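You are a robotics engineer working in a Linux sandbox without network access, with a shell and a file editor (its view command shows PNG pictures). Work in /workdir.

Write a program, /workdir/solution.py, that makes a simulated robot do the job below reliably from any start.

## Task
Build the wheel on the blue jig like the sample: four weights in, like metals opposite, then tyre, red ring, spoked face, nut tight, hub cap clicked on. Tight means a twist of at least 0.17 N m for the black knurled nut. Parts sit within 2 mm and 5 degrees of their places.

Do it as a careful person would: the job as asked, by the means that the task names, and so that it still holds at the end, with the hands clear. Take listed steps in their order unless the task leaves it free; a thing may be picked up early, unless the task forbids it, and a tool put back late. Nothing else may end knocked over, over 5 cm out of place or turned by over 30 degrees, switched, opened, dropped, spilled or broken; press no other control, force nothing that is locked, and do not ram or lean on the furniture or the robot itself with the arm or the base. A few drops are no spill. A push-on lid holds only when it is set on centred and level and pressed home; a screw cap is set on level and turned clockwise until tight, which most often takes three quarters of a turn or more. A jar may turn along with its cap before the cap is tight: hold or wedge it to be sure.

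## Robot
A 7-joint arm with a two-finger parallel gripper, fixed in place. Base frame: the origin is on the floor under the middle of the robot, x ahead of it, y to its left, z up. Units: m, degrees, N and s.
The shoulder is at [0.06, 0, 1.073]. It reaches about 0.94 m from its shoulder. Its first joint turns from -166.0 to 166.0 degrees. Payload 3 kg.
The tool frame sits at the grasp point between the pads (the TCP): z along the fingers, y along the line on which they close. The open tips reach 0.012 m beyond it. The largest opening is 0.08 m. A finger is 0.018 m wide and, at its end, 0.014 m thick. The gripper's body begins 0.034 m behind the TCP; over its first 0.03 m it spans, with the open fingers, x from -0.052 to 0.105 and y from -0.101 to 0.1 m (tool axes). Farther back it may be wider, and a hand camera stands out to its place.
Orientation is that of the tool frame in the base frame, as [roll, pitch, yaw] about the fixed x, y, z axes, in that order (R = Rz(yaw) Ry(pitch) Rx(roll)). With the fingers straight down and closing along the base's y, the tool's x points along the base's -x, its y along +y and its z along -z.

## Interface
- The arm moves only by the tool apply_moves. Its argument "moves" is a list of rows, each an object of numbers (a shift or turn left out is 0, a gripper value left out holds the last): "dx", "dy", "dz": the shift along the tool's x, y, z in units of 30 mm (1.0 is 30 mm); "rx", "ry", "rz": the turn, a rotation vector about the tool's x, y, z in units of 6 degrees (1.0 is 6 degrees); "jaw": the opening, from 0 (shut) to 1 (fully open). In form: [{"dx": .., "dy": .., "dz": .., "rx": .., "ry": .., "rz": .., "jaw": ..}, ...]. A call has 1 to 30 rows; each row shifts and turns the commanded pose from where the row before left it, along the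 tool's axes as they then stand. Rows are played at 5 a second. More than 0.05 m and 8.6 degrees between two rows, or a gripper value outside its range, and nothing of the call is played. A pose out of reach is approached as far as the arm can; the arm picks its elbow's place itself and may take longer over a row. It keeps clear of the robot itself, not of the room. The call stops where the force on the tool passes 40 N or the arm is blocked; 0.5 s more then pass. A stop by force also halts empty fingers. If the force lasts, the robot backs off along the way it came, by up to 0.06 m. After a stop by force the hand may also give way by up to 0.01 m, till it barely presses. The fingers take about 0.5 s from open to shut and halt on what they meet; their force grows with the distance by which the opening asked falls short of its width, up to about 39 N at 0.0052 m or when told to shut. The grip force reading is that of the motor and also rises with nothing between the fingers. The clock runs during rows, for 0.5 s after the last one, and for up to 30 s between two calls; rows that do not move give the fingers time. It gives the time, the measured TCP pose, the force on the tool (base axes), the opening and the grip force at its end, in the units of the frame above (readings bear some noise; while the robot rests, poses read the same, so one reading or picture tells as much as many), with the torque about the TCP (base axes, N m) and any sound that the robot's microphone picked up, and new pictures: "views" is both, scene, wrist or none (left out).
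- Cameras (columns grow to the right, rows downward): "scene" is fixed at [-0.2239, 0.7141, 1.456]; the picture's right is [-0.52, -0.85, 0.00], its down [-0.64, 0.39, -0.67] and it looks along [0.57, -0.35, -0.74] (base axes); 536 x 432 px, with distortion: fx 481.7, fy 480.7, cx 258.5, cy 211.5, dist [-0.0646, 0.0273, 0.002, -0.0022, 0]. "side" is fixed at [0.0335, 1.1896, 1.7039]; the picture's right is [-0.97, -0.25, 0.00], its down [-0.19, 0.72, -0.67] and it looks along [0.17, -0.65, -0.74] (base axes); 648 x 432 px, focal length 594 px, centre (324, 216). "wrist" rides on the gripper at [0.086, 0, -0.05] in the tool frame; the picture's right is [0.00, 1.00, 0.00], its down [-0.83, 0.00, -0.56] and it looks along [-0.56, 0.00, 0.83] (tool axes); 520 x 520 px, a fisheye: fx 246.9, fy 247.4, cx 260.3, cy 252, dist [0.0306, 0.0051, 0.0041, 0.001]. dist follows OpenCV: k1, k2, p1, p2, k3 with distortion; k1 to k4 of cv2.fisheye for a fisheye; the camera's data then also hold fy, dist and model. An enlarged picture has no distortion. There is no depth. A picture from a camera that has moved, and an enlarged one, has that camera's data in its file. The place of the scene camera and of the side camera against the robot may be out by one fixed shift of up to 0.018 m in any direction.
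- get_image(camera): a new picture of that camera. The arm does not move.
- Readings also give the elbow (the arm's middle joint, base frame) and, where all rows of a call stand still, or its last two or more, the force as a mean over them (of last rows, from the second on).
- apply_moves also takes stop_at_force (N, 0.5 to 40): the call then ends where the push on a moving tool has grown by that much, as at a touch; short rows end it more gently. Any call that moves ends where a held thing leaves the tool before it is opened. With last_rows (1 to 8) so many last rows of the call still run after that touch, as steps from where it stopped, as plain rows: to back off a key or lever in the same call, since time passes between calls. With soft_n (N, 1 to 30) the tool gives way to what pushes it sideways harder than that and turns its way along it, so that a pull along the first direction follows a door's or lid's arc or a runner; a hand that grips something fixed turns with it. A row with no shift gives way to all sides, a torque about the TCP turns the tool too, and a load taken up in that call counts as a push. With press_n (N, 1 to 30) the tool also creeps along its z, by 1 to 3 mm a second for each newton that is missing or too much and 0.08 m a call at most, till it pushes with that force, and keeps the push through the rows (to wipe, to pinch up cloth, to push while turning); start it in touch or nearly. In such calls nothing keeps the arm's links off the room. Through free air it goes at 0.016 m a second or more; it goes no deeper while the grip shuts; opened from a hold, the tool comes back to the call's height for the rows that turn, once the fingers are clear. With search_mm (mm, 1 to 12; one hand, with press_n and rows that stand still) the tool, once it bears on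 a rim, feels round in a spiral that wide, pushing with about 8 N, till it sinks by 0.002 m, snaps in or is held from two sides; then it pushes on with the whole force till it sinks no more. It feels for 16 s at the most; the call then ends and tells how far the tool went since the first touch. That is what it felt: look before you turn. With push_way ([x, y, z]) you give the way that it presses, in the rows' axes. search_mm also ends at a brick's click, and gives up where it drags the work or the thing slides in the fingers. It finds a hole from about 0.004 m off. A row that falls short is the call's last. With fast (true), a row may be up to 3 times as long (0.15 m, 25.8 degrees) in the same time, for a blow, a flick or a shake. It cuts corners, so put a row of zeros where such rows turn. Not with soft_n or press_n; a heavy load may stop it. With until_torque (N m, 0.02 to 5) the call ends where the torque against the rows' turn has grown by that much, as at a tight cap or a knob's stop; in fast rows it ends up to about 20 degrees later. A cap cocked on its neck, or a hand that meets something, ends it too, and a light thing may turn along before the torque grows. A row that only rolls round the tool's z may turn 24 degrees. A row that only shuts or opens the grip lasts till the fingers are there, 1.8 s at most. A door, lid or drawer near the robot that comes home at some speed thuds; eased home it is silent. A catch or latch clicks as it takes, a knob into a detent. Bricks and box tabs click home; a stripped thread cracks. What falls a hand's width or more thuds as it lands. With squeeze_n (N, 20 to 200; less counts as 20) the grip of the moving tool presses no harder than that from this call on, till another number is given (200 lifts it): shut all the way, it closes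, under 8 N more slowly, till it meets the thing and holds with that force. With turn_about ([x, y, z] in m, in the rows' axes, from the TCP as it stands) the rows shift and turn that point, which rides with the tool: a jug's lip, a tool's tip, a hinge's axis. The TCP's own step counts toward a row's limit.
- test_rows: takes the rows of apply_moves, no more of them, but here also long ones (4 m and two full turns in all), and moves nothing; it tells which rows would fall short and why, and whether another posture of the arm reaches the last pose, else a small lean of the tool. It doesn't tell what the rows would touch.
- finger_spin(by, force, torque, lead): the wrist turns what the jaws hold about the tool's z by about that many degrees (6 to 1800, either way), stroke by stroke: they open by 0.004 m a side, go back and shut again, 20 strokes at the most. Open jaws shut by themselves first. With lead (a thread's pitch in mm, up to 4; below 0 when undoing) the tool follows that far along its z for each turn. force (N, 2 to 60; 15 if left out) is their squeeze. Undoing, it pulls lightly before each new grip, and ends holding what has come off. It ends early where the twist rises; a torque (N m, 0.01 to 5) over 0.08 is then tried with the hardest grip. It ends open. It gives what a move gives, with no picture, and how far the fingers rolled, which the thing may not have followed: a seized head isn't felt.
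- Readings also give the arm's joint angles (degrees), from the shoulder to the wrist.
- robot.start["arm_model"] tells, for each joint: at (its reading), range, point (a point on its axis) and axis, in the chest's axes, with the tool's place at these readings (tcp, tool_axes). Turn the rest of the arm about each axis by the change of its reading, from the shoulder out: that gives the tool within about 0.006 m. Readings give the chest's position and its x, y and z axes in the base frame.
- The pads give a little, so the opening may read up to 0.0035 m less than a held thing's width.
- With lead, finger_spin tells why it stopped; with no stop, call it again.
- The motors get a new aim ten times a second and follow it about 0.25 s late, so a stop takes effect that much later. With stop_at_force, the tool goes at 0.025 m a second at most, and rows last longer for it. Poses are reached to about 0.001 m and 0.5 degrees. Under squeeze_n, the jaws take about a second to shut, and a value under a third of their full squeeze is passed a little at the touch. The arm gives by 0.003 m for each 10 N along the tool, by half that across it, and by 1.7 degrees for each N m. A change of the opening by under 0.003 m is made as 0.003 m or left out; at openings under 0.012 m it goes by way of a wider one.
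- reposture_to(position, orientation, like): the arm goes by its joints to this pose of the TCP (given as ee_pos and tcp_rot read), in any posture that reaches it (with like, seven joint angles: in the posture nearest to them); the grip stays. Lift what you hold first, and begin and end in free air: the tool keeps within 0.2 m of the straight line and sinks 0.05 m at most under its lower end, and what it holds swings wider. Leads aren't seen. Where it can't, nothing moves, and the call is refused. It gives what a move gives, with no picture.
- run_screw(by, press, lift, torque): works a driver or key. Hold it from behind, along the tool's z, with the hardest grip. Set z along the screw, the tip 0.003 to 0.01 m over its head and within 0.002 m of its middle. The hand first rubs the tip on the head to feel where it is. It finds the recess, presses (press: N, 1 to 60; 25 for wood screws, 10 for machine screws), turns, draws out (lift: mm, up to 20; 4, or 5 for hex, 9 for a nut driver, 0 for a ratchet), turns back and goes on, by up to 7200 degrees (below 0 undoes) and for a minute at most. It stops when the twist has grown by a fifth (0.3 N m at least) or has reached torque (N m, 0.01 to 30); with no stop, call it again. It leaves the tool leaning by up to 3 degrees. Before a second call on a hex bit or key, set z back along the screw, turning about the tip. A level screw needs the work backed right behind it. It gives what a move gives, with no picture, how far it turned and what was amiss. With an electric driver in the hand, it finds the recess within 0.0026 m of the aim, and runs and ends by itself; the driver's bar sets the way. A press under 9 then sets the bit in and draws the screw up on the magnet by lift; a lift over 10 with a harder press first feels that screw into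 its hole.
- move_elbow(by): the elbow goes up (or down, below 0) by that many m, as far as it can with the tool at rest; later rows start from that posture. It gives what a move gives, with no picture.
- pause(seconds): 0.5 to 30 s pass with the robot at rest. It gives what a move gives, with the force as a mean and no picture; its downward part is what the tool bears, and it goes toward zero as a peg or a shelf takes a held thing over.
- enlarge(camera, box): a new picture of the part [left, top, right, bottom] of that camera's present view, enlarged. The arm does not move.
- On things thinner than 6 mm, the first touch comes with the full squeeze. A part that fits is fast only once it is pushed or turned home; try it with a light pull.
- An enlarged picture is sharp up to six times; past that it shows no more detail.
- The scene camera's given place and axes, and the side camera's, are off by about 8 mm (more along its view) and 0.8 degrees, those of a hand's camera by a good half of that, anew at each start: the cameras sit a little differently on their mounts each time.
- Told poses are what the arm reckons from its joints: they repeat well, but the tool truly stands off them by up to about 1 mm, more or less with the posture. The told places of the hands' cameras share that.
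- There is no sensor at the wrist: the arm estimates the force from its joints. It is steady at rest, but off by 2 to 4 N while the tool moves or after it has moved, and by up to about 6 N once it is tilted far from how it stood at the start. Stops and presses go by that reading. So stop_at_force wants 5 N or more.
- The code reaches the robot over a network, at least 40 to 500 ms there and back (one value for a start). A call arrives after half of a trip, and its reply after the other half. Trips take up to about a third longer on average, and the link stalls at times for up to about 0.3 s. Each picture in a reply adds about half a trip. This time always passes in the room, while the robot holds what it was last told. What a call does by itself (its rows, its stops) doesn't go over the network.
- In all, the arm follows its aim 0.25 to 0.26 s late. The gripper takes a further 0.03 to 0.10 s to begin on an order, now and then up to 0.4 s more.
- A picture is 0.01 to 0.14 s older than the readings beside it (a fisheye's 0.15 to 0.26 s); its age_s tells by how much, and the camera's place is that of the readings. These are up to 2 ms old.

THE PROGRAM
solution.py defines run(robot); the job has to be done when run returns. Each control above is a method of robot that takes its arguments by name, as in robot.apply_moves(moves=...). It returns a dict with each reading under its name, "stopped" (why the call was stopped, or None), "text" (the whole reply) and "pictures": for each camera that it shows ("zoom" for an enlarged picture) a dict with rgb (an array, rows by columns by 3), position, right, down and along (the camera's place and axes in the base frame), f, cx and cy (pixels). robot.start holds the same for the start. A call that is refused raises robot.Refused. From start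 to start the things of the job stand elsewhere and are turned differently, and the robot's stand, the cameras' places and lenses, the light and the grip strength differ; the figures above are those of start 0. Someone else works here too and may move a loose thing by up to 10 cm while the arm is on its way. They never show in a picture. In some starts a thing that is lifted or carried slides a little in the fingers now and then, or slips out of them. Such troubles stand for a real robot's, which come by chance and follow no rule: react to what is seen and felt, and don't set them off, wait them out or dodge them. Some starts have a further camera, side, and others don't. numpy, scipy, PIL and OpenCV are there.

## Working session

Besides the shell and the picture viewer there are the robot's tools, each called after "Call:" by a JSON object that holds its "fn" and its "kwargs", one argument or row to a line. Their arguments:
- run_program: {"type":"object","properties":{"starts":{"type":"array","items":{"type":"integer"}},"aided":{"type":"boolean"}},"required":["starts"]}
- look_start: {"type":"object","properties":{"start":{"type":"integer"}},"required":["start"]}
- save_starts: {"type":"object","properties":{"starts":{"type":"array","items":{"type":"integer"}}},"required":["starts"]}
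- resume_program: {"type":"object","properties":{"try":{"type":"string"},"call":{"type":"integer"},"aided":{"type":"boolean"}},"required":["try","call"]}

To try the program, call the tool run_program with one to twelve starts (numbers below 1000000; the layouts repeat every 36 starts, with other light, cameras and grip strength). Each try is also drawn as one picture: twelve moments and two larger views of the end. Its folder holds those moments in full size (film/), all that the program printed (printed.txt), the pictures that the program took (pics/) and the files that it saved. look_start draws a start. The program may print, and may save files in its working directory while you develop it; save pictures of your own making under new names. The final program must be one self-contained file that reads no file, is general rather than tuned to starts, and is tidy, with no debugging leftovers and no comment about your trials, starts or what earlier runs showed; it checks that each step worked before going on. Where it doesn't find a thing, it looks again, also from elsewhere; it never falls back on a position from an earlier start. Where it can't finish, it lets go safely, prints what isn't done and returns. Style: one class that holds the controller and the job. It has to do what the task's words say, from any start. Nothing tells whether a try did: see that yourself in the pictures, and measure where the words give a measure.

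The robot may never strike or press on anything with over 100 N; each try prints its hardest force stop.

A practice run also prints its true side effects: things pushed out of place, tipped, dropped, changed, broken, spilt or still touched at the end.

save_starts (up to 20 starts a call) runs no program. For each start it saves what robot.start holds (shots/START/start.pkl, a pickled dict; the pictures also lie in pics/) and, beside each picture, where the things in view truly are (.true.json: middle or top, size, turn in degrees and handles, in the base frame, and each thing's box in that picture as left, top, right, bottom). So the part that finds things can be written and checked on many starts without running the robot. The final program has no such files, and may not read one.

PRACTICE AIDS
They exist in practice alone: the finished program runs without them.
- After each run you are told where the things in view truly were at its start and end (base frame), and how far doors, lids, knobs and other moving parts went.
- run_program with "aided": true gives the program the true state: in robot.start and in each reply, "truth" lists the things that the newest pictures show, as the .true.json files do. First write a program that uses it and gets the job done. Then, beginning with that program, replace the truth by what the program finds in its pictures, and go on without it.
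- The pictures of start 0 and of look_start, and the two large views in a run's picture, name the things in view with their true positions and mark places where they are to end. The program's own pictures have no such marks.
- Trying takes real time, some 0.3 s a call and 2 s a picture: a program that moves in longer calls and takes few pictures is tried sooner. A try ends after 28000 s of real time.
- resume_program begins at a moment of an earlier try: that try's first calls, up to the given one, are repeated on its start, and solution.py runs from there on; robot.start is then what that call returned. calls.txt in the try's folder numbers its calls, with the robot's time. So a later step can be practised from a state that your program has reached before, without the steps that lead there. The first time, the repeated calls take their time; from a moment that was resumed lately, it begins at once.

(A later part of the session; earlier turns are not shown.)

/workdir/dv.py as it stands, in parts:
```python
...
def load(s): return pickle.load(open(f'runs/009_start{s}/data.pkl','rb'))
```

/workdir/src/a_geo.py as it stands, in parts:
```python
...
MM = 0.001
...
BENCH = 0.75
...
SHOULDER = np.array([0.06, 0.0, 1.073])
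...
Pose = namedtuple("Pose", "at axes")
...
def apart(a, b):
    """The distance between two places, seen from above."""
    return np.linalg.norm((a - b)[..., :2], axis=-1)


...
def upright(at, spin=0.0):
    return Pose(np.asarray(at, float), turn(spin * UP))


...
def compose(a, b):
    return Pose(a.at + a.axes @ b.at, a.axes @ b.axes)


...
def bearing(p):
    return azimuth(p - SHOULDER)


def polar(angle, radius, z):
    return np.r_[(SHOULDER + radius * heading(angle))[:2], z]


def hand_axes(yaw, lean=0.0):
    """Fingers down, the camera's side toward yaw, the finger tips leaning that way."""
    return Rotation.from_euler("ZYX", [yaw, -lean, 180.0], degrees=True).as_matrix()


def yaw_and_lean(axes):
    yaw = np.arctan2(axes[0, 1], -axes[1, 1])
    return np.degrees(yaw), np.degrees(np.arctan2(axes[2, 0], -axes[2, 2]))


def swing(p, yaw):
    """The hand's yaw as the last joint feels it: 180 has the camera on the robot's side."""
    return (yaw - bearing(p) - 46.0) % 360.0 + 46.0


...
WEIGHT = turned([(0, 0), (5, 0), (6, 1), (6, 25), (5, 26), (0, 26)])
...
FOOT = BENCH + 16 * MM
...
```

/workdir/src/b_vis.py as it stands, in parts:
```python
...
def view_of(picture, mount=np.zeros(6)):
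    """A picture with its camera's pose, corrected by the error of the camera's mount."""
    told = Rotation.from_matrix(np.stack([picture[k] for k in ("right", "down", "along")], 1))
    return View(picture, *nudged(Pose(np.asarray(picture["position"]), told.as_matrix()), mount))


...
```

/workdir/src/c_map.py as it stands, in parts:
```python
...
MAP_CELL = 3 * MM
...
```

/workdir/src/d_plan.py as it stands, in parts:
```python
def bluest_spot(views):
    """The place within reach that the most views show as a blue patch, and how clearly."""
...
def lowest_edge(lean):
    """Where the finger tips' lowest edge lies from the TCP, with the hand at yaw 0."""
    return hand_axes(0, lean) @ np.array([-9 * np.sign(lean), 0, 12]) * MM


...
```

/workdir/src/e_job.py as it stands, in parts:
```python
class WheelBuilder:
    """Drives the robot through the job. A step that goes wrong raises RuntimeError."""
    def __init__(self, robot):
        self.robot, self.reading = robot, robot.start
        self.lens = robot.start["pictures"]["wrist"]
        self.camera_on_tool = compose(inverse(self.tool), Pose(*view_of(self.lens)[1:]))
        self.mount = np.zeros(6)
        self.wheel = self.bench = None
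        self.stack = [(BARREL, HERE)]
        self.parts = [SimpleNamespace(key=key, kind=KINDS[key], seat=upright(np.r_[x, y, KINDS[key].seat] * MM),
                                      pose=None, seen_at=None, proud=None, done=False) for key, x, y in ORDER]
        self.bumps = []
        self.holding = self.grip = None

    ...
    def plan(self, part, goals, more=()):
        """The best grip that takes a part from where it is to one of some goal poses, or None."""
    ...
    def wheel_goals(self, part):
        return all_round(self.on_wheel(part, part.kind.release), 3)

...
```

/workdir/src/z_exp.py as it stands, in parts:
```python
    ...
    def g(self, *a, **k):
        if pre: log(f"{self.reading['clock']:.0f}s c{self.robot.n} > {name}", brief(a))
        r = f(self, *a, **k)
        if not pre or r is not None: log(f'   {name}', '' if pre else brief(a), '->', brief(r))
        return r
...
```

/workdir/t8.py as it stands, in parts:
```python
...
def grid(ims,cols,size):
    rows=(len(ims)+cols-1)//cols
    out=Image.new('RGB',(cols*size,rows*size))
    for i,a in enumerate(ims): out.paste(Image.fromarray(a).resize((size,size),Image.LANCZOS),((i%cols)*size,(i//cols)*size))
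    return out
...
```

```bash
cd /workdir && for r in 018_start6 018_start8 019_start6 020_start6; do echo == $r; cut -c1-220 runs/$r/log.txt | grep -v '      fit' | head -50; done
```

```text
== 018_start6
   sight face  14 -> [173.4 558.3 750. ]
   sight nut  14 -> [168.4 803.4 750. ]
   sight brass  14 -> None
   sight brass  14 -> [201.7 483.  750. ]
81s c38 > fit_part brass
81s c38 > take brass 
   plan brass  -> cost 2.0 lean 0 grip [ 0.  0. 28.] swings 298 298
   sight brass  8 -> [201.7 483.1 750. ]
   take  -> True
89s c43 > insert brass
100s c51 > let_go 
MISS brass [-0.6 -0.1 -0. ] 0.5
111s c59 > fit_part face
111s c59 > take face 
   plan face  -> cost 0.0 lean 0 grip [ 0.  0. 15.] swings 299 300
   sight face  8 -> [173.7 558.6 750. ]
   take  -> True
122s c65 > insert face
132s c72 > let_go 
MISS face [-1.  -0.5 -1.2] 0.1
143s c79 > fit_part nut
143s c79 > take nut 
   plan nut  -> cost 1.7 lean 10 grip [ 0.   0.  15.9] swings 326 300
   sight nut  8 -> [168.8 803.2 750. ]
   take  -> True
151s c84 > insert nut
160s c91 > let_go 
171.3 stroke 6.42 (0.11, 0.0242, 128.0) [0.6, 1.8, 1.9] 24.1 [94.7, 64.8, -49.5, 70.9, 49.2, 65.2, 71.2]
180.8 stroke 5.44 (0.19, 0.0238, -155.0) [1.2, -0.4, 0.7] 24.0 [94.3, 65.3, -49.7, 70.1, 49.3, 66.0, 71.1]
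190.4 stroke 4.46 (0.15, 0.024, -76.0) [1.1, 1.6, 3.1] 23.7 [94.6, 65.1, -49.5, 70.6, 49.2, 65.2, 71.2]
200.1 stroke 3.48 (0.07, 0.0242, 2.0) [-0.2, 2.7, -0.7] 24.6 [94.7, 65.4, -49.9, 70.6, 49.8, 65.5, 70.9]
209.8 stroke 2.5 (-0.13, 0.0236, 80.0) [-0.3, 0.0, 1.1] 24.0 [94.7, 65.4, -49.7, 70.8, 50.0, 65.2, 70.8]
219.4 stroke 1.52 (0.09, 0.0242, 159.0) [0.3, 1.1, 1.4] 24.3 [94.4, 65.5, -49.7, 70.5, 50.0, 65.5, 70.8]
228.9 stroke 0.55 (-0.05, 0.024, -122.0) [2.0, -1.5, 1.3] 24.3 [94.7, 65.7, -49.9, 70.5, 50.1, 65.3, 70.8]
239.5 stroke -0.43 (0.17, 0.0236, -42.0) [0.1, -0.7, 0.9] 24.0 [94.8, 66.0, -50.3, 70.5, 50.9, 65.6, 70.5]
265.2 2.5 0 0 T [0.11, -0.04, 0.14, -0.01, 0.05, -0.08, 0.06, 0.17, 0.19, 0.14, 0.05, 0.14] mean 0.074 w [42, 42, 42, 42, 42, 42, 42, 42, 42, 42, 42, 42] nut [-80.0, -119.0, -159.0]
287.8 2.5 0 0 T [-0.01, 0.13, -0.07, -0.07, 0.05, 0.03, 0.05, 0.3, 0.21, 0.12, 0.15, 0.26] mean 0.105 w [41, 41, 41, 41, 41, 38, 36, 38, 43, 40, 36, 41] nut [164.0, 138.0, 134.0]
308.5 0.8 0 0 T [0.1, 0.1, 0.05, 0.21, 0.21, 0.14, 0.22, 0.16, 0.25, 0.21, 0.17, 0.26] mean 0.18 w [42, 41, 39, 38, 39, 41, 42, 42, 39, 38, 38, 41] nut [134.0, 134.0, 132.0]
327.3 2.5 5 0 T [0.13, 0.03, 0.11, 0.05, 0.14, 0.17, 0.07, 0.02, 0.12, -0.05, 0.03, 0.14] mean 0.075 w [42, 42, 40, 36, 36, 40, 42, 42, 41, 38, 36, 40] nut [132.0, 131.0, 131.0]
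346.1 1.5 0 12 T [0.32, 0.16, -0.02, 0.12, 0.06, 0.14, 0.09, 0.28, 0.08, 0.0, 0.12, 0.01] mean 0.095 w [42, 42, 41, 36, 36, 38, 41, 42, 41, 38, 38, 39] nut [130.0, 130.0, 129.0]
      c216 {} at [390.2 669.3 838.1] F [-1.1, -1.4, 5.0] T [-0.05, 0.29, 0.01] w 0.0236 stopped in row 1: the force on the tool passed its limit at 43 N (the readings are from after the stop); the c   
366.1 2.5 -5 0 T [0.11, 0.32, 0.07, -0.12, 0.08, 0.19, 0.36, 0.3, 0.37, 0.32, 0.49, 0.01] mean 0.217 w [42, 42, 42, 36, 36, 36, 36, 36, 36, 36, 36, 36] nut [130.0, 129.0, 129.0]
== 018_start8
   sight face  14 -> [135.4 706.2 750. ]
   sight nut  14 -> [416.3 745.7 750. ]
   sight brass  14 -> [210.3 673.1 750. ]
   plan nut   -> None
73s c35 > set_aside nut
73s c35 > take nut 
   plan nut  -> cost 5.1 lean 10 grip [ 0.   0.  15.9] swings 368 298
   sight nut  8 -> [416.3 745.5 750. ]
   take  -> True
82s c41 > put_down 
94s c50 > let_go 8
98s c53 > fit_part brass
98s c53 > take brass 
   plan brass  -> cost 2.0 lean 0 grip [ 0.  0. 28.] swings 301 298
   sight brass  8 -> [210.4 673.2 750. ]
   take  -> True
105s c58 > insert brass
115s c66 > let_go 
MISS brass [-0.1  0.1  0.4] 0.2
125s c74 > fit_part face
125s c74 > take face 
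   plan face  -> cost 0.0 lean 0 grip [ 0.  0. 15.] swings 312 300
   sight face  8 -> [135.4 706.2 750. ]
   take  -> True
133s c79 > insert face
142s c86 > let_go 
MISS face [ 0.3 -0.4  0.2] 0.1
152s c93 > fit_part nut
152s c93 > take nut 
   plan nut  -> cost 1.0 lean 0 grip [ 0.   0.  14.5] swings 301 300
   sight nut  8 -> [573.9 549.1 750. ]
   take  -> True
159s c98 > insert nut
      c105 {} at [394.5 670.4 841.9] F [-0.1, 0.7, -0.1] T [-0.11, 0.05, 0.08] w 0.0242 stopped in row 1: the force on the tool changed by as much as was asked; the commanded pose now lies on the ro   
168s c105 > let_go 
177.8 stroke 6.42 (-0.01, 0.0238, 26.0) [-2.1, -1.0, 2.8] 27.5 [93.8, 64.9, -48.8, 69.8, 48.3, 65.8, 71.6]
186.7 stroke 5.44 (0.0, 0.0238, 108.0) [-0.8, -0.2, 1.4] 27.0 [94.2, 65.1, -49.2, 70.1, 48.8, 65.7, 71.8]
195.7 stroke 4.46 (0.0, 0.0242, -174.0) [-2.2, -1.5, 1.9] 27.4 [93.9, 65.1, -48.9, 69.9, 48.7, 65.7, 71.6]
205.0 stroke 3.48 (-0.03, 0.0238, -96.0) [0.0, -1.4, 1.4] 27.3 [94.0, 65.2, -48.9, 70.0, 48.8, 65.4, 71.4]
213.9 stroke 2.5 (-0.03, 0.024, -17.0) [-2.1, -3.9, 5.0] 27.1 [93.5, 65.4, -48.6, 69.2, 48.3, 66.0, 72.1]
223.4 stroke 1.52 (0.02, 0.024, 60.0) [0.2, -0.5, 0.3] 27.2 [92.2, 63.4, -45.0, 70.6, 45.1, 63.4, 72.6]
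232.4 stroke 0.55 (0.01, 0.0238, 140.0) [-2.2, 1.2, 2.5] 27.5 [91.8, 63.5, -44.6, 70.0, 44.4, 63.9, 73.3]
241.5 stroke -0.43 (-0.08, 0.0242, -142.0) [0.5, -1.2, -0.7] 27.4 [92.5, 63.9, -45.7, 70.5, 45.7, 63.7, 72.3]
263.7 2.5 0 0 T [-0.01, -0.02, -0.11, 0.0, -0.06, 0.05, -0.03, -0.02, -0.1, -0.05, -0.08, -0.1] mean -0.047 w [40, 40, 38, 38, 38, 38, 38, 38, 38, 38, 38, 38] nut [179.0, 138.0, 98.0]
284.0 2.5 0 0 T [0.02, 0.06, 0.11, 0.07, 0.1, 0.24, 0.02, -0.04, 0.19, 0.19, 0.13, 0.24] mean 0.119 w [40, 40, 40, 40, 40, 40, 42, 38, 38, 42, 42, 38] nut [60.0, 40.0, 35.0]
301.5 0.8 0 0 T [0.2, 0.1, 0.07, 0.07, 0.01, 0.17, 0.26, 0.22, 0.29, 0.16, 0.06, 0.06] mean 0.134 w [38, 42, 42, 42, 38, 38, 38, 40, 42, 42, 40, 38] nut [34.0, 33.0, 32.0]
319.1 2.5 5 0 T [0.22, 0.26, 0.22, 0.36, 0.28, -0.1, -0.04, 0.1, 0.09, 0.15, 0.17, 0.31] mean 0.164 w [35, 40, 40, 40, 35, 38, 35, 35, 40, 40, 33, 31] nut [29.0, 28.0, 28.0]
336.2 1.5 0 12 T [-0.12, 0.06, 0.08, 0.21, 0.13, 0.03, 0.07, 0.11, 0.19, 0.12, 0.03, 0.0] mean 0.094 w [38, 40, 42, 42, 42, 40, 38, 38, 40, 42, 42, 40] nut [27.0, 27.0, 27.0]
353.4 2.5 -5 0 T [0.03, 0.25, 0.24, 0.17, 0.05, 0.0, 0.05, 0.21, 0.18, 0.09, 0.11, 0.0] mean 0.123 w [38, 38, 40, 42, 42, 40, 38, 38, 40, 42, 42, 40] nut [26.0, 26.0, 26.0]
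== 019_start6
[0.4 0.7 0.8] (np.float64(74.3), np.float64(0.0)) 370.91975532993933
pause3 [0.15, 0.16, 0.16, 0.18, 0.17]
start (230.0, -4.0, 0.799)
360 [-0.11, -0.1, -0.1, -0.08] -0.098 (221.0, -4.0, 0.799) 0.0242
350 [0.12, 0.12, 0.14, 0.15] 0.132 (211.0, -4.0, 0.8) 0.0242
340 [0.15, 0.14, 0.17, 0.15] 0.153 (201.0, -4.0, 0.799) 0.0242
330 [0.12, 0.16, 0.19, 0.18] 0.162 (191.0, -4.0, 0.8) 0.0242
320 [0.04, 0.07, 0.05, 0.05] 0.053 (181.0, -4.0, 0.799) 0.0242
310 [0.08, 0.06, 0.08, 0.06] 0.07 (171.0, -4.0, 0.799) 0.0242
300 [0.06, 0.02, 0.04, 0.01] 0.032 (161.0, -4.0, 0.8) 0.0242
290 [0.2, 0.18, 0.16, 0.16] 0.175 (153.0, -5.0, 0.799) 0.0241
280 [0.12, 0.12, 0.11, 0.12] 0.118 (152.0, -5.0, 0.799) 0.0236
270 [0.21, 0.16, 0.16, 0.15] 0.17 (144.0, -5.0, 0.799) 0.0236
260 [0.36, 0.33, 0.31, 0.3] 0.325 (138.0, -6.0, 0.799) 0.0236
250 [0.07, 0.02, 0.02, 0.0] 0.028 (136.0, -5.0, 0.799) 0.0242
240 [0.27, 0.28, 0.25, 0.28] 0.27 (136.0, -5.0, 0.799) 0.024
open 240 [0.19, 0.19, 0.18, 0.21] 0.192
open 270 [0.11, 0.11, 0.12, 0.13] 0.118
open 300 [0.09, 0.09, 0.09, 0.1] 0.092
open 330 [0.02, 0.05, 0.06, 0.05] 0.045
open 360 [-0.06, -0.07, -0.08, -0.07] -0.07
after slow (137.0, -4.0, 0.799)
fast (133.0, -4.0, 0.799) 382.7
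normal (132.0, -3.0, 0.799) 392.9
      c102 {'press_n': 15} at [395.4 670.1 842.4] F [-2.4, -7.1, 16.2] T [-0.08, 0.09, 0.03] w 0.0122    
      c103 {'press_n': 15} at [399.6 668.9 842.4] F [2.6, -5.9, 14.6] T [-0.3, 0.11, 0.21] w 0.0126    
top 0 15 10.5 (132.0, -4.0, 0.799) 408.2
      c111 {'press_n': 28} at [395.6 671.  836.6] F [-3.7, -11.8, 26.5] T [0.03, 0.3, 0.16] w 0.0239    
      c112 {'press_n': 28} at [404.5 667.6 836.3] F [10.1, -13.2, 31.6] T [-0.16, 0.4, 0.12] w 0.0234    
top 0 28 4.7 (130.0, -5.0, 0.8) 423.8
== 020_start6
start (201.0, -4.0, 0.799)
360 0.05 0.04 0.05 diff 0.005 (191.0, -4.0, 0.799) 0.0242
350 0.06 0.06 0.05 diff 0.005 (182.0, -4.0, 0.799) 0.0241
340 0.01 0.02 0.02 diff -0.01 (173.0, -4.0, 0.799) 0.0241
330 0.05 0.14 0.15 diff -0.095 (164.0, -4.0, 0.799) 0.0241
320 -0.02 -0.08 -0.11 diff 0.075 (156.0, -4.0, 0.799) 0.024
310 0.01 -0.07 -0.06 diff 0.075 (152.0, -4.0, 0.799) 0.0236
300 0.09 -0.06 -0.07 diff 0.155 (145.0, -4.0, 0.799) 0.0236
290 0.17 -0.05 -0.05 diff 0.22 (137.0, -4.0, 0.799) 0.0236
280 0.13 0.0 0.0 diff 0.13 (138.0, -5.0, 0.799) 0.0242
270 0.15 0.1 0.08 diff 0.06 (137.0, -4.0, 0.799) 0.024
260 0.16 -0.05 -0.02 diff 0.195 (137.0, -4.0, 0.799) 0.0236
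250 0.11 -0.08 -0.07 diff 0.185 (137.0, -4.0, 0.799) 0.0242
```

```bash
cd /workdir && tail -2 runs/014_start27/log.txt; cat > t21.py <<'E'
import pickle,json,sys,time
def log(*a): pass
exec(''.join(open(f'src/{n}.py').read() for n in 'a_geo b_vis c_map d_plan e_job'.split()))
def mock(r,rel,ang=70):
    b=WheelBuilder(SimpleNamespace(start=pickle.load(open(f'shots/0/start.pkl','rb'))))
    b.wheel=upright(polar(ang,r,FOOT),ang+rel)
    xs=np.arange(-1,1,MAP_CELL); grid=np.stack(np.meshgrid(xs,xs,[BENCH]),-1)[:,:,0]; z=np.zeros(grid.shape[:2],np.float32)
    b.bench=SimpleNamespace(grid=grid,heights=z,room=z+1,elbow_room=z+1,skyline=z)
    return b
if __name__=='__main__':
  for r in (0.84,0.868):
   for rel in (0,15,30,45,-30,-15):
    b=mock(r,rel); print(r,rel)
    for tip,rl in ((16,16),(19,16),(19,21)):
        b.stack=b.stack[:1]; out=[]
        for part in b.parts[:4]:
            part.kind=part.kind._replace(tip=tip,release=rl); part.pose=upright(polar(60,0.62,BENCH)); p=b.plan(part,b.wheel_goals(part)); part.pose=None
            if p: g=compose(p.goal,p.grip); out.append(f'{p.cost:3.0f} lean {yaw_and_lean(g.axes)[1]:2.0f} x {p.grip.at[0]/MM:4.1f} sw {swing(g.at,yaw_and_lean(g.axes)[0]):3.0f}')
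            else: out.append('NONE'.ljust(26))
            b.stack.append((WEIGHT,part.seat))
        print('  ',tip,rl,' | '.join(out))
E
time python3 t21.py
```

```text
530s c456 > let_go 8
mount [-0.2  1.6 -6.6  0.1  0.3  0.1] wheel [544.4 720.  765.9] cpu 71.836182601
0.84 0
   16 16   6 lean 24 x  0.0 sw 359 |   3 lean 10 x -4.5 sw 356 | NONE                       | NONE                      
   19 16   6 lean 24 x  0.0 sw 359 |   2 lean 10 x -4.5 sw 359 | NONE                       | NONE                      
   19 21   5 lean 17 x  0.0 sw 359 |   2 lean 10 x -4.5 sw 359 |  12 lean 24 x -4.5 sw 307 | NONE                      
0.84 15
   16 16   6 lean 24 x  0.0 sw 374 |   3 lean 10 x -4.5 sw 371 |  18 lean 35 x -4.5 sw 295 |  20 lean 40 x  0.0 sw 297
   19 16   6 lean 24 x  0.0 sw 374 |   2 lean 10 x -4.5 sw 374 |  14 lean 24 x -4.5 sw 298 |  20 lean 40 x  0.0 sw 297
   19 21   6 lean 24 x  0.0 sw 374 |   2 lean 10 x -4.5 sw 374 |   8 lean 24 x -4.5 sw 307 |  11 lean 24 x  4.5 sw 312
0.84 30
   16 16  10 lean 24 x  4.5 sw 376 |   4 lean 10 x -4.5 sw 378 |  11 lean 17 x -4.5 sw 304 |  12 lean 30 x  2.5 sw 306
   19 16  10 lean 24 x  4.5 sw 376 |   4 lean 10 x -4.5 sw 378 |  10 lean 24 x -2.5 sw 301 |  11 lean 30 x  0.0 sw 306
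   19 21   7 lean 24 x  4.5 sw 376 |   4 lean 10 x -4.5 sw 378 |   6 lean 17 x -4.5 sw 307 |   8 lean 24 x  4.5 sw 318
0.84 45
   16 16 NONE                       |   5 lean -15 x  2.5 sw 225 |   6 lean 10 x -4.5 sw 316 |   8 lean 24 x  2.5 sw 318
   19 16 NONE                       |   5 lean -15 x  4.5 sw 225 |   6 lean 10 x -4.5 sw 316 |   7 lean 24 x  0.0 sw 318
   19 21  11 lean 24 x  4.5 sw 376 |   5 lean -15 x  4.5 sw 225 |   4 lean 17 x -4.5 sw 313 |   7 lean 24 x  2.5 sw 324
0.84 -30
   16 16   6 lean 24 x  0.0 sw 333 |   3 lean 10 x -4.5 sw 334 | NONE                       |  13 lean -15 x  4.5 sw 234
   19 16   6 lean 24 x  0.0 sw 330 |   2 lean 10 x -4.5 sw 331 | NONE                       |  12 lean -15 x  4.5 sw 234
   19 21   6 lean 24 x  0.0 sw 333 |   2 lean 10 x -4.5 sw 331 | NONE                       |   8 lean -15 x  4.5 sw 231
0.84 -15
   16 16   6 lean 24 x  0.0 sw 344 |   3 lean 10 x -4.5 sw 341 | NONE                       | NONE                      
   19 16   6 lean 24 x  0.0 sw 344 |   2 lean 10 x -4.5 sw 344 | NONE                       | NONE                      
   19 21   6 lean 24 x  0.0 sw 344 |   2 lean 10 x -4.5 sw 344 | NONE                       | NONE                      
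0.868 0
   16 16  11 lean 30 x -2.5 sw 359 |   6 lean 17 x -2.5 sw 359 | NONE                       | NONE                      
   19 16  10 lean 30 x  0.0 sw 359 |   4 lean 17 x -4.5 sw 359 | NONE                       | NONE                      
   19 21   9 lean 30 x -2.5 sw 359 |   4 lean 17 x -4.5 sw 359 | NONE                       | NONE                      
0.868 15
   16 16  11 lean 30 x -2.5 sw 374 |   6 lean 17 x -4.5 sw 368 | NONE                       | NONE                      
   19 16  10 lean 30 x  0.0 sw 374 |   5 lean 17 x -4.5 sw 374 | NONE                       | NONE                      
   19 21  10 lean 30 x -2.5 sw 374 |   5 lean 17 x -4.5 sw 374 |  16 lean 30 x -4.5 sw 316 | NONE                      
0.868 30
   16 16 NONE                       |   9 lean 17 x -4.5 sw 378 |  18 lean 35 x -4.5 sw 310 | NONE                      
   19 16 NONE                       |   8 lean 17 x -4.5 sw 378 |  16 lean 35 x -2.5 sw 316 | NONE                      
   19 21  15 lean 30 x  2.5 sw 373 |   7 lean 24 x -2.5 sw 378 |  10 lean 24 x -4.5 sw 322 | NONE                      
0.868 45
   16 16 NONE                       | NONE                       |  14 lean 35 x -2.5 sw 313 |  18 lean 40 x  2.5 sw 324
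   19 16 NONE                       |  17 lean 35 x -4.5 sw 378 |  10 lean 30 x -4.5 sw 316 |  16 lean 35 x -2.5 sw 324
   19 21 NONE                       |  10 lean 24 x -4.5 sw 378 |   8 lean 30 x -2.5 sw 316 |  15 lean 35 x -2.5 sw 324
0.868 -30
   16 16  13 lean 35 x  2.5 sw 333 |   7 lean 24 x -4.5 sw 328 | NONE                       | NONE                      
   19 16  12 lean 35 x  0.0 sw 333 |   7 lean 24 x -4.5 sw 328 | NONE                       | NONE                      
   19 21  11 lean 35 x -2.5 sw 332 |   7 lean 24 x -4.5 sw 328 | NONE                       | NONE                      
0.868 -15
   16 16  11 lean 30 x -2.5 sw 347 |   6 lean 17 x -4.5 sw 350 | NONE                       | NONE                      
   19 16  10 lean 30 x  0.0 sw 347 |   5 lean 17 x -4.5 sw 344 | NONE                       | NONE                      
   19 21  10 lean 30 x -2.5 sw 344 |   5 lean 17 x -4.5 sw 344 | NONE                       | NONE                      
real	1m5.814s
user	1m3.985s
sys	0m0.169s
```

```bash
cd /workdir && cat > t22.py <<'E'
exec(open('t21.py').read().split("if __name__")[0])
def grips_on(kind):
    shifts = (0, -2.5, 2.5, -4.5, 4.5) if kind.shape is WEIGHT else (0,)
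    return [(Pose(np.array([shift * MM, side * MM, kind.tip * MM - lowest_edge(lean)[2]]), hand_axes(0, lean)),
             (lean / 12) ** 2 + (lean < 0) + (shift / 4) ** 2)
            for lean in (0, -15, 10, 17, 24, 30, 35, 40,45,-24,-30,-35,-40) for shift in shifts for side in {kind.side, -kind.side}]
for r in (0.868,):
   for rel in (-4,0,15,30,45,-30,-15):
    b=mock(r,rel); print(r,rel)
    for tip,rl in ((16,21),(18,22),(19,24),(21,25)):
        b.stack=b.stack[:1]; out=[]
        for part in b.parts[:4]:
            part.kind=part.kind._replace(tip=tip,release=rl); part.pose=upright(polar(60,0.62,BENCH)); p=b.plan(part,b.wheel_goals(part)); part.pose=None
            if p: g=compose(p.goal,p.grip); out.append(f'{p.cost:3.0f} lean {yaw_and_lean(g.axes)[1]:3.0f} x {p.grip.at[0]/MM:4.1f} sw {swing(g.at,yaw_and_lean(g.axes)[0]):3.0f}')
            else: out.append('NONE'.ljust(26))
            b.stack.append((WEIGHT,part.seat))
        print('  ',tip,rl,' | '.join(out))
E
time python3 t22.py; python3 - <<'E'
import numpy as np
print(np.degrees(np.arctan2(720,544.4-60)))
E
grep -n barrel runs/009_start2[67]/printed.txt runs/011_start27/printed.txt | head; ls runs/014_start27/ | grep -v '^f[0-9]'
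```

```text
0.868 -4
   16 21   9 lean  30 x  0.0 sw 356 |   4 lean  17 x -4.5 sw 356 | NONE                       | NONE                      
   18 22   9 lean  30 x -2.5 sw 356 |   4 lean  17 x -4.5 sw 356 | NONE                       | NONE                      
   19 24   9 lean  30 x -2.5 sw 356 |   4 lean  17 x -4.5 sw 356 | NONE                       | NONE                      
   21 25   9 lean  30 x -2.5 sw 356 |   3 lean  17 x -2.5 sw 356 |  18 lean -35 x -4.5 sw 217 |  19 lean  35 x  4.5 sw 315
0.868 0
   16 21  10 lean  30 x  0.0 sw 359 |   4 lean  17 x -4.5 sw 359 | NONE                       | NONE                      
   18 22   9 lean  30 x -2.5 sw 359 |   4 lean  17 x -4.5 sw 359 | NONE                       | NONE                      
   19 24   9 lean  30 x -2.5 sw 359 |   4 lean  17 x -4.5 sw 359 | NONE                       | NONE                      
   21 25   9 lean  30 x -2.5 sw 359 |   3 lean  17 x -2.5 sw 359 |  20 lean -35 x -4.5 sw 223 |  18 lean  35 x  4.5 sw 318
0.868 15
   16 21  10 lean  30 x  0.0 sw 374 |   5 lean  17 x -4.5 sw 374 |  16 lean  30 x -4.5 sw 316 | NONE                      
   18 22  10 lean  30 x -2.5 sw 374 |   5 lean  17 x -4.5 sw 374 |  16 lean  30 x -4.5 sw 316 | NONE                      
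   19 24  10 lean  30 x -2.5 sw 374 |   5 lean  17 x -4.5 sw 374 |  16 lean  30 x -4.5 sw 316 | NONE                      
   21 25   9 lean  30 x -2.5 sw 374 |   3 lean  17 x -2.5 sw 374 |  16 lean  30 x -4.5 sw 316 |  14 lean  30 x  4.5 sw 330
0.868 30
   16 21  13 lean -35 x  0.0 sw 208 |   8 lean -24 x  4.5 sw 210 |  13 lean  35 x -4.5 sw 313 | NONE                      
   18 22  12 lean -35 x  2.5 sw 209 |   7 lean  24 x -2.5 sw 378 |  10 lean  24 x -4.5 sw 322 |  23 lean  45 x -2.5 sw 312
   19 24  12 lean -35 x  2.5 sw 209 |   6 lean  17 x -4.5 sw 369 |  10 lean  24 x -4.5 sw 322 |  20 lean  40 x  4.5 sw 321
   21 25  12 lean  30 x  0.0 sw 373 |   5 lean  17 x -4.5 sw 378 |  10 lean  24 x -4.5 sw 322 |  13 lean  30 x  4.5 sw 342
0.868 45
   16 21  17 lean -40 x  2.5 sw 220 |  10 lean -24 x  4.5 sw 222 |   9 lean  24 x -4.5 sw 319 |  16 lean  35 x -2.5 sw 324
   18 22  16 lean -35 x  2.5 sw 217 |   9 lean -24 x  2.5 sw 213 |   8 lean  30 x -2.5 sw 316 |  15 lean  35 x -2.5 sw 324
   19 24  16 lean -35 x -4.5 sw 211 |   7 lean -24 x  4.5 sw 216 |   6 lean  24 x -4.5 sw 325 |  15 lean  35 x  4.5 sw 330
   21 25  12 lean  30 x  2.5 sw 376 |   7 lean -24 x  4.5 sw 216 |   6 lean  24 x -4.5 sw 322 |  12 lean  30 x  2.5 sw 345
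0.868 -30
   16 21  12 lean  35 x  0.0 sw 333 |   7 lean  24 x -4.5 sw 328 | NONE                       |  14 lean -35 x  4.5 sw 225
   18 22  11 lean  35 x -2.5 sw 332 |   7 lean  24 x -4.5 sw 328 | NONE                       |  11 lean -24 x  4.5 sw 216
   19 24  11 lean  35 x -2.5 sw 332 |   5 lean  24 x -2.5 sw 328 |  21 lean -40 x -4.5 sw 220 |  11 lean -24 x  4.5 sw 219
   21 25  11 lean  35 x -2.5 sw 332 |   5 lean  17 x -4.5 sw 340 |  13 lean  30 x  4.5 sw 376 |  11 lean -24 x  4.5 sw 219
0.868 -15
   16 21  10 lean  30 x  0.0 sw 347 |   5 lean  17 x -4.5 sw 344 | NONE                       |  17 lean -30 x  4.5 sw 225
   18 22  10 lean  30 x -2.5 sw 344 |   5 lean  17 x -4.5 sw 344 | NONE                       |  17 lean -30 x  4.5 sw 225
   19 24  10 lean  30 x -2.5 sw 344 |   5 lean  17 x -2.5 sw 356 | NONE                       |  17 lean -30 x  4.5 sw 225
   21 25  10 lean  30 x -2.5 sw 344 |   3 lean  17 x -2.5 sw 347 |  15 lean -30 x -4.5 sw 211 |  17 lean -30 x  4.5 sw 225
56.068210471175085
calls.txt
film
film.png
log.txt
pics
printed.txt
solution.py
real	1m14.854s
user	1m13.917s
sys	0m0.151s
```

```bash
cd /workdir && python3 - <<'E'
import pickle,numpy as np,glob
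for r in ('014_start27','009_start26','009_start27','014_start4','014_start6','014_start8','009_start29','009_start33'):
    try:
        d=pickle.load(open(f'runs/{r}/f001.pkl','rb'))
    except Exception as e: print(r,e); continue
    at,ax=d['pose']; b=np.degrees(np.arctan2(at[1],at[0]-0.06)); y=np.degrees(np.arctan2(ax[1,0],ax[0,0]))
    print(r,at.round(3),'bearing',round(b),'yaw',round((y+45)%90-45),'rel',round((y-b+45)%90-45))
E
ls runs/009_start26 | head -20; python3 - <<'E'
exec(open('/workdir/t21.py').read().split("if __name__")[0].replace("src/","/workdir/src/"))
for s in range(36):
    st=pickle.load(open(f'/workdir/shots/{s}/start.pkl','rb'))
    p,c=bluest_spot([view_of(x) for x in st['pictures'].values()])
    print(s,p.round(3)[:2],round(c,2),'r',round(apart(p,SHOULDER),3),'b',round(bearing(p)))
E
```

```text
014_start27 [0.543 0.718 0.757] bearing 56 yaw -5 rel 29
009_start26 [Errno 2] No such file or directory: 'runs/009_start26/f001.pkl'
009_start27 [Errno 2] No such file or directory: 'runs/009_start27/f001.pkl'
014_start4 [0.392 0.618 0.755] bearing 62 yaw 0 rel 28
014_start6 [0.393 0.67  0.771] bearing 64 yaw 0 rel 27
014_start8 [0.397 0.667 0.766] bearing 63 yaw 0 rel 27
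009_start29 [Errno 2] No such file or directory: 'runs/009_start29/f001.pkl'
009_start33 [Errno 2] No such file or directory: 'runs/009_start33/f001.pkl'
calls.txt
data.pkl
film
film.png
pics
printed.txt
solution.py
0 [0.384 0.616] 0.99 r 0.696 b 62
1 [0.492 0.664] 0.62 r 0.792 b 57
2 [0.324 0.556] 0.76 r 0.615 b 65
3 [0.432 0.672] 0.82 r 0.768 b 61
4 [0.388 0.604] 0.87 r 0.687 b 61
5 [0.392 0.768] 0.63 r 0.837 b 67
6 [0.388 0.656] 0.85 r 0.733 b 63
7 [0.468 0.656] 0.84 r 0.773 b 58
8 [0.384 0.668] 1.12 r 0.742 b 64
9 [0.392 0.648] 1.08 r 0.728 b 63
10 [0.48  0.616] 0.97 r 0.746 b 56
11 [0.388 0.716] 0.61 r 0.788 b 65
12 [0.388 0.568] 1.0 r 0.656 b 60
13 [0.272 0.588] 0.9 r 0.625 b 70
14 [0.484 0.736] 0.59 r 0.849 b 60
15 [0.428 0.668] 0.91 r 0.763 b 61
16 [0.332 0.704] 0.98 r 0.755 b 69
17 [0.376 0.708] 0.73 r 0.775 b 66
18 [0.392 0.608] 1.0 r 0.693 b 61
19 [0.492 0.664] 0.93 r 0.792 b 57
20 [0.544 0.6  ] 0.96 r 0.771 b 51
21 [0.4   0.716] 1.03 r 0.793 b 65
22 [0.388 0.712] 1.21 r 0.784 b 65
23 [0.428 0.668] 1.0 r 0.763 b 61
24 [0.38  0.664] 0.98 r 0.737 b 64
25 [0.44 0.62] 0.91 r 0.727 b 58
26 [0.444 0.772] 0.63 r 0.862 b 64
27 [0.524 0.7  ] 0.7 r 0.84 b 56
28 [0.368 0.728] 0.59 r 0.79 b 67
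29 [0.788 0.076] 0.43 r 0.732 b 6
30 [0.712 0.156] 0.97 r 0.67 b 13
31 [0.372 0.732] 0.89 r 0.796 b 67
32 [0.48  0.624] 0.94 r 0.752 b 56
33 [0.524 0.612] 0.93 r 0.768 b 53
34 [0.528 0.612] 0.81 r 0.77 b 53
35 [0.7   0.164] 0.86 r 0.661 b 14
```

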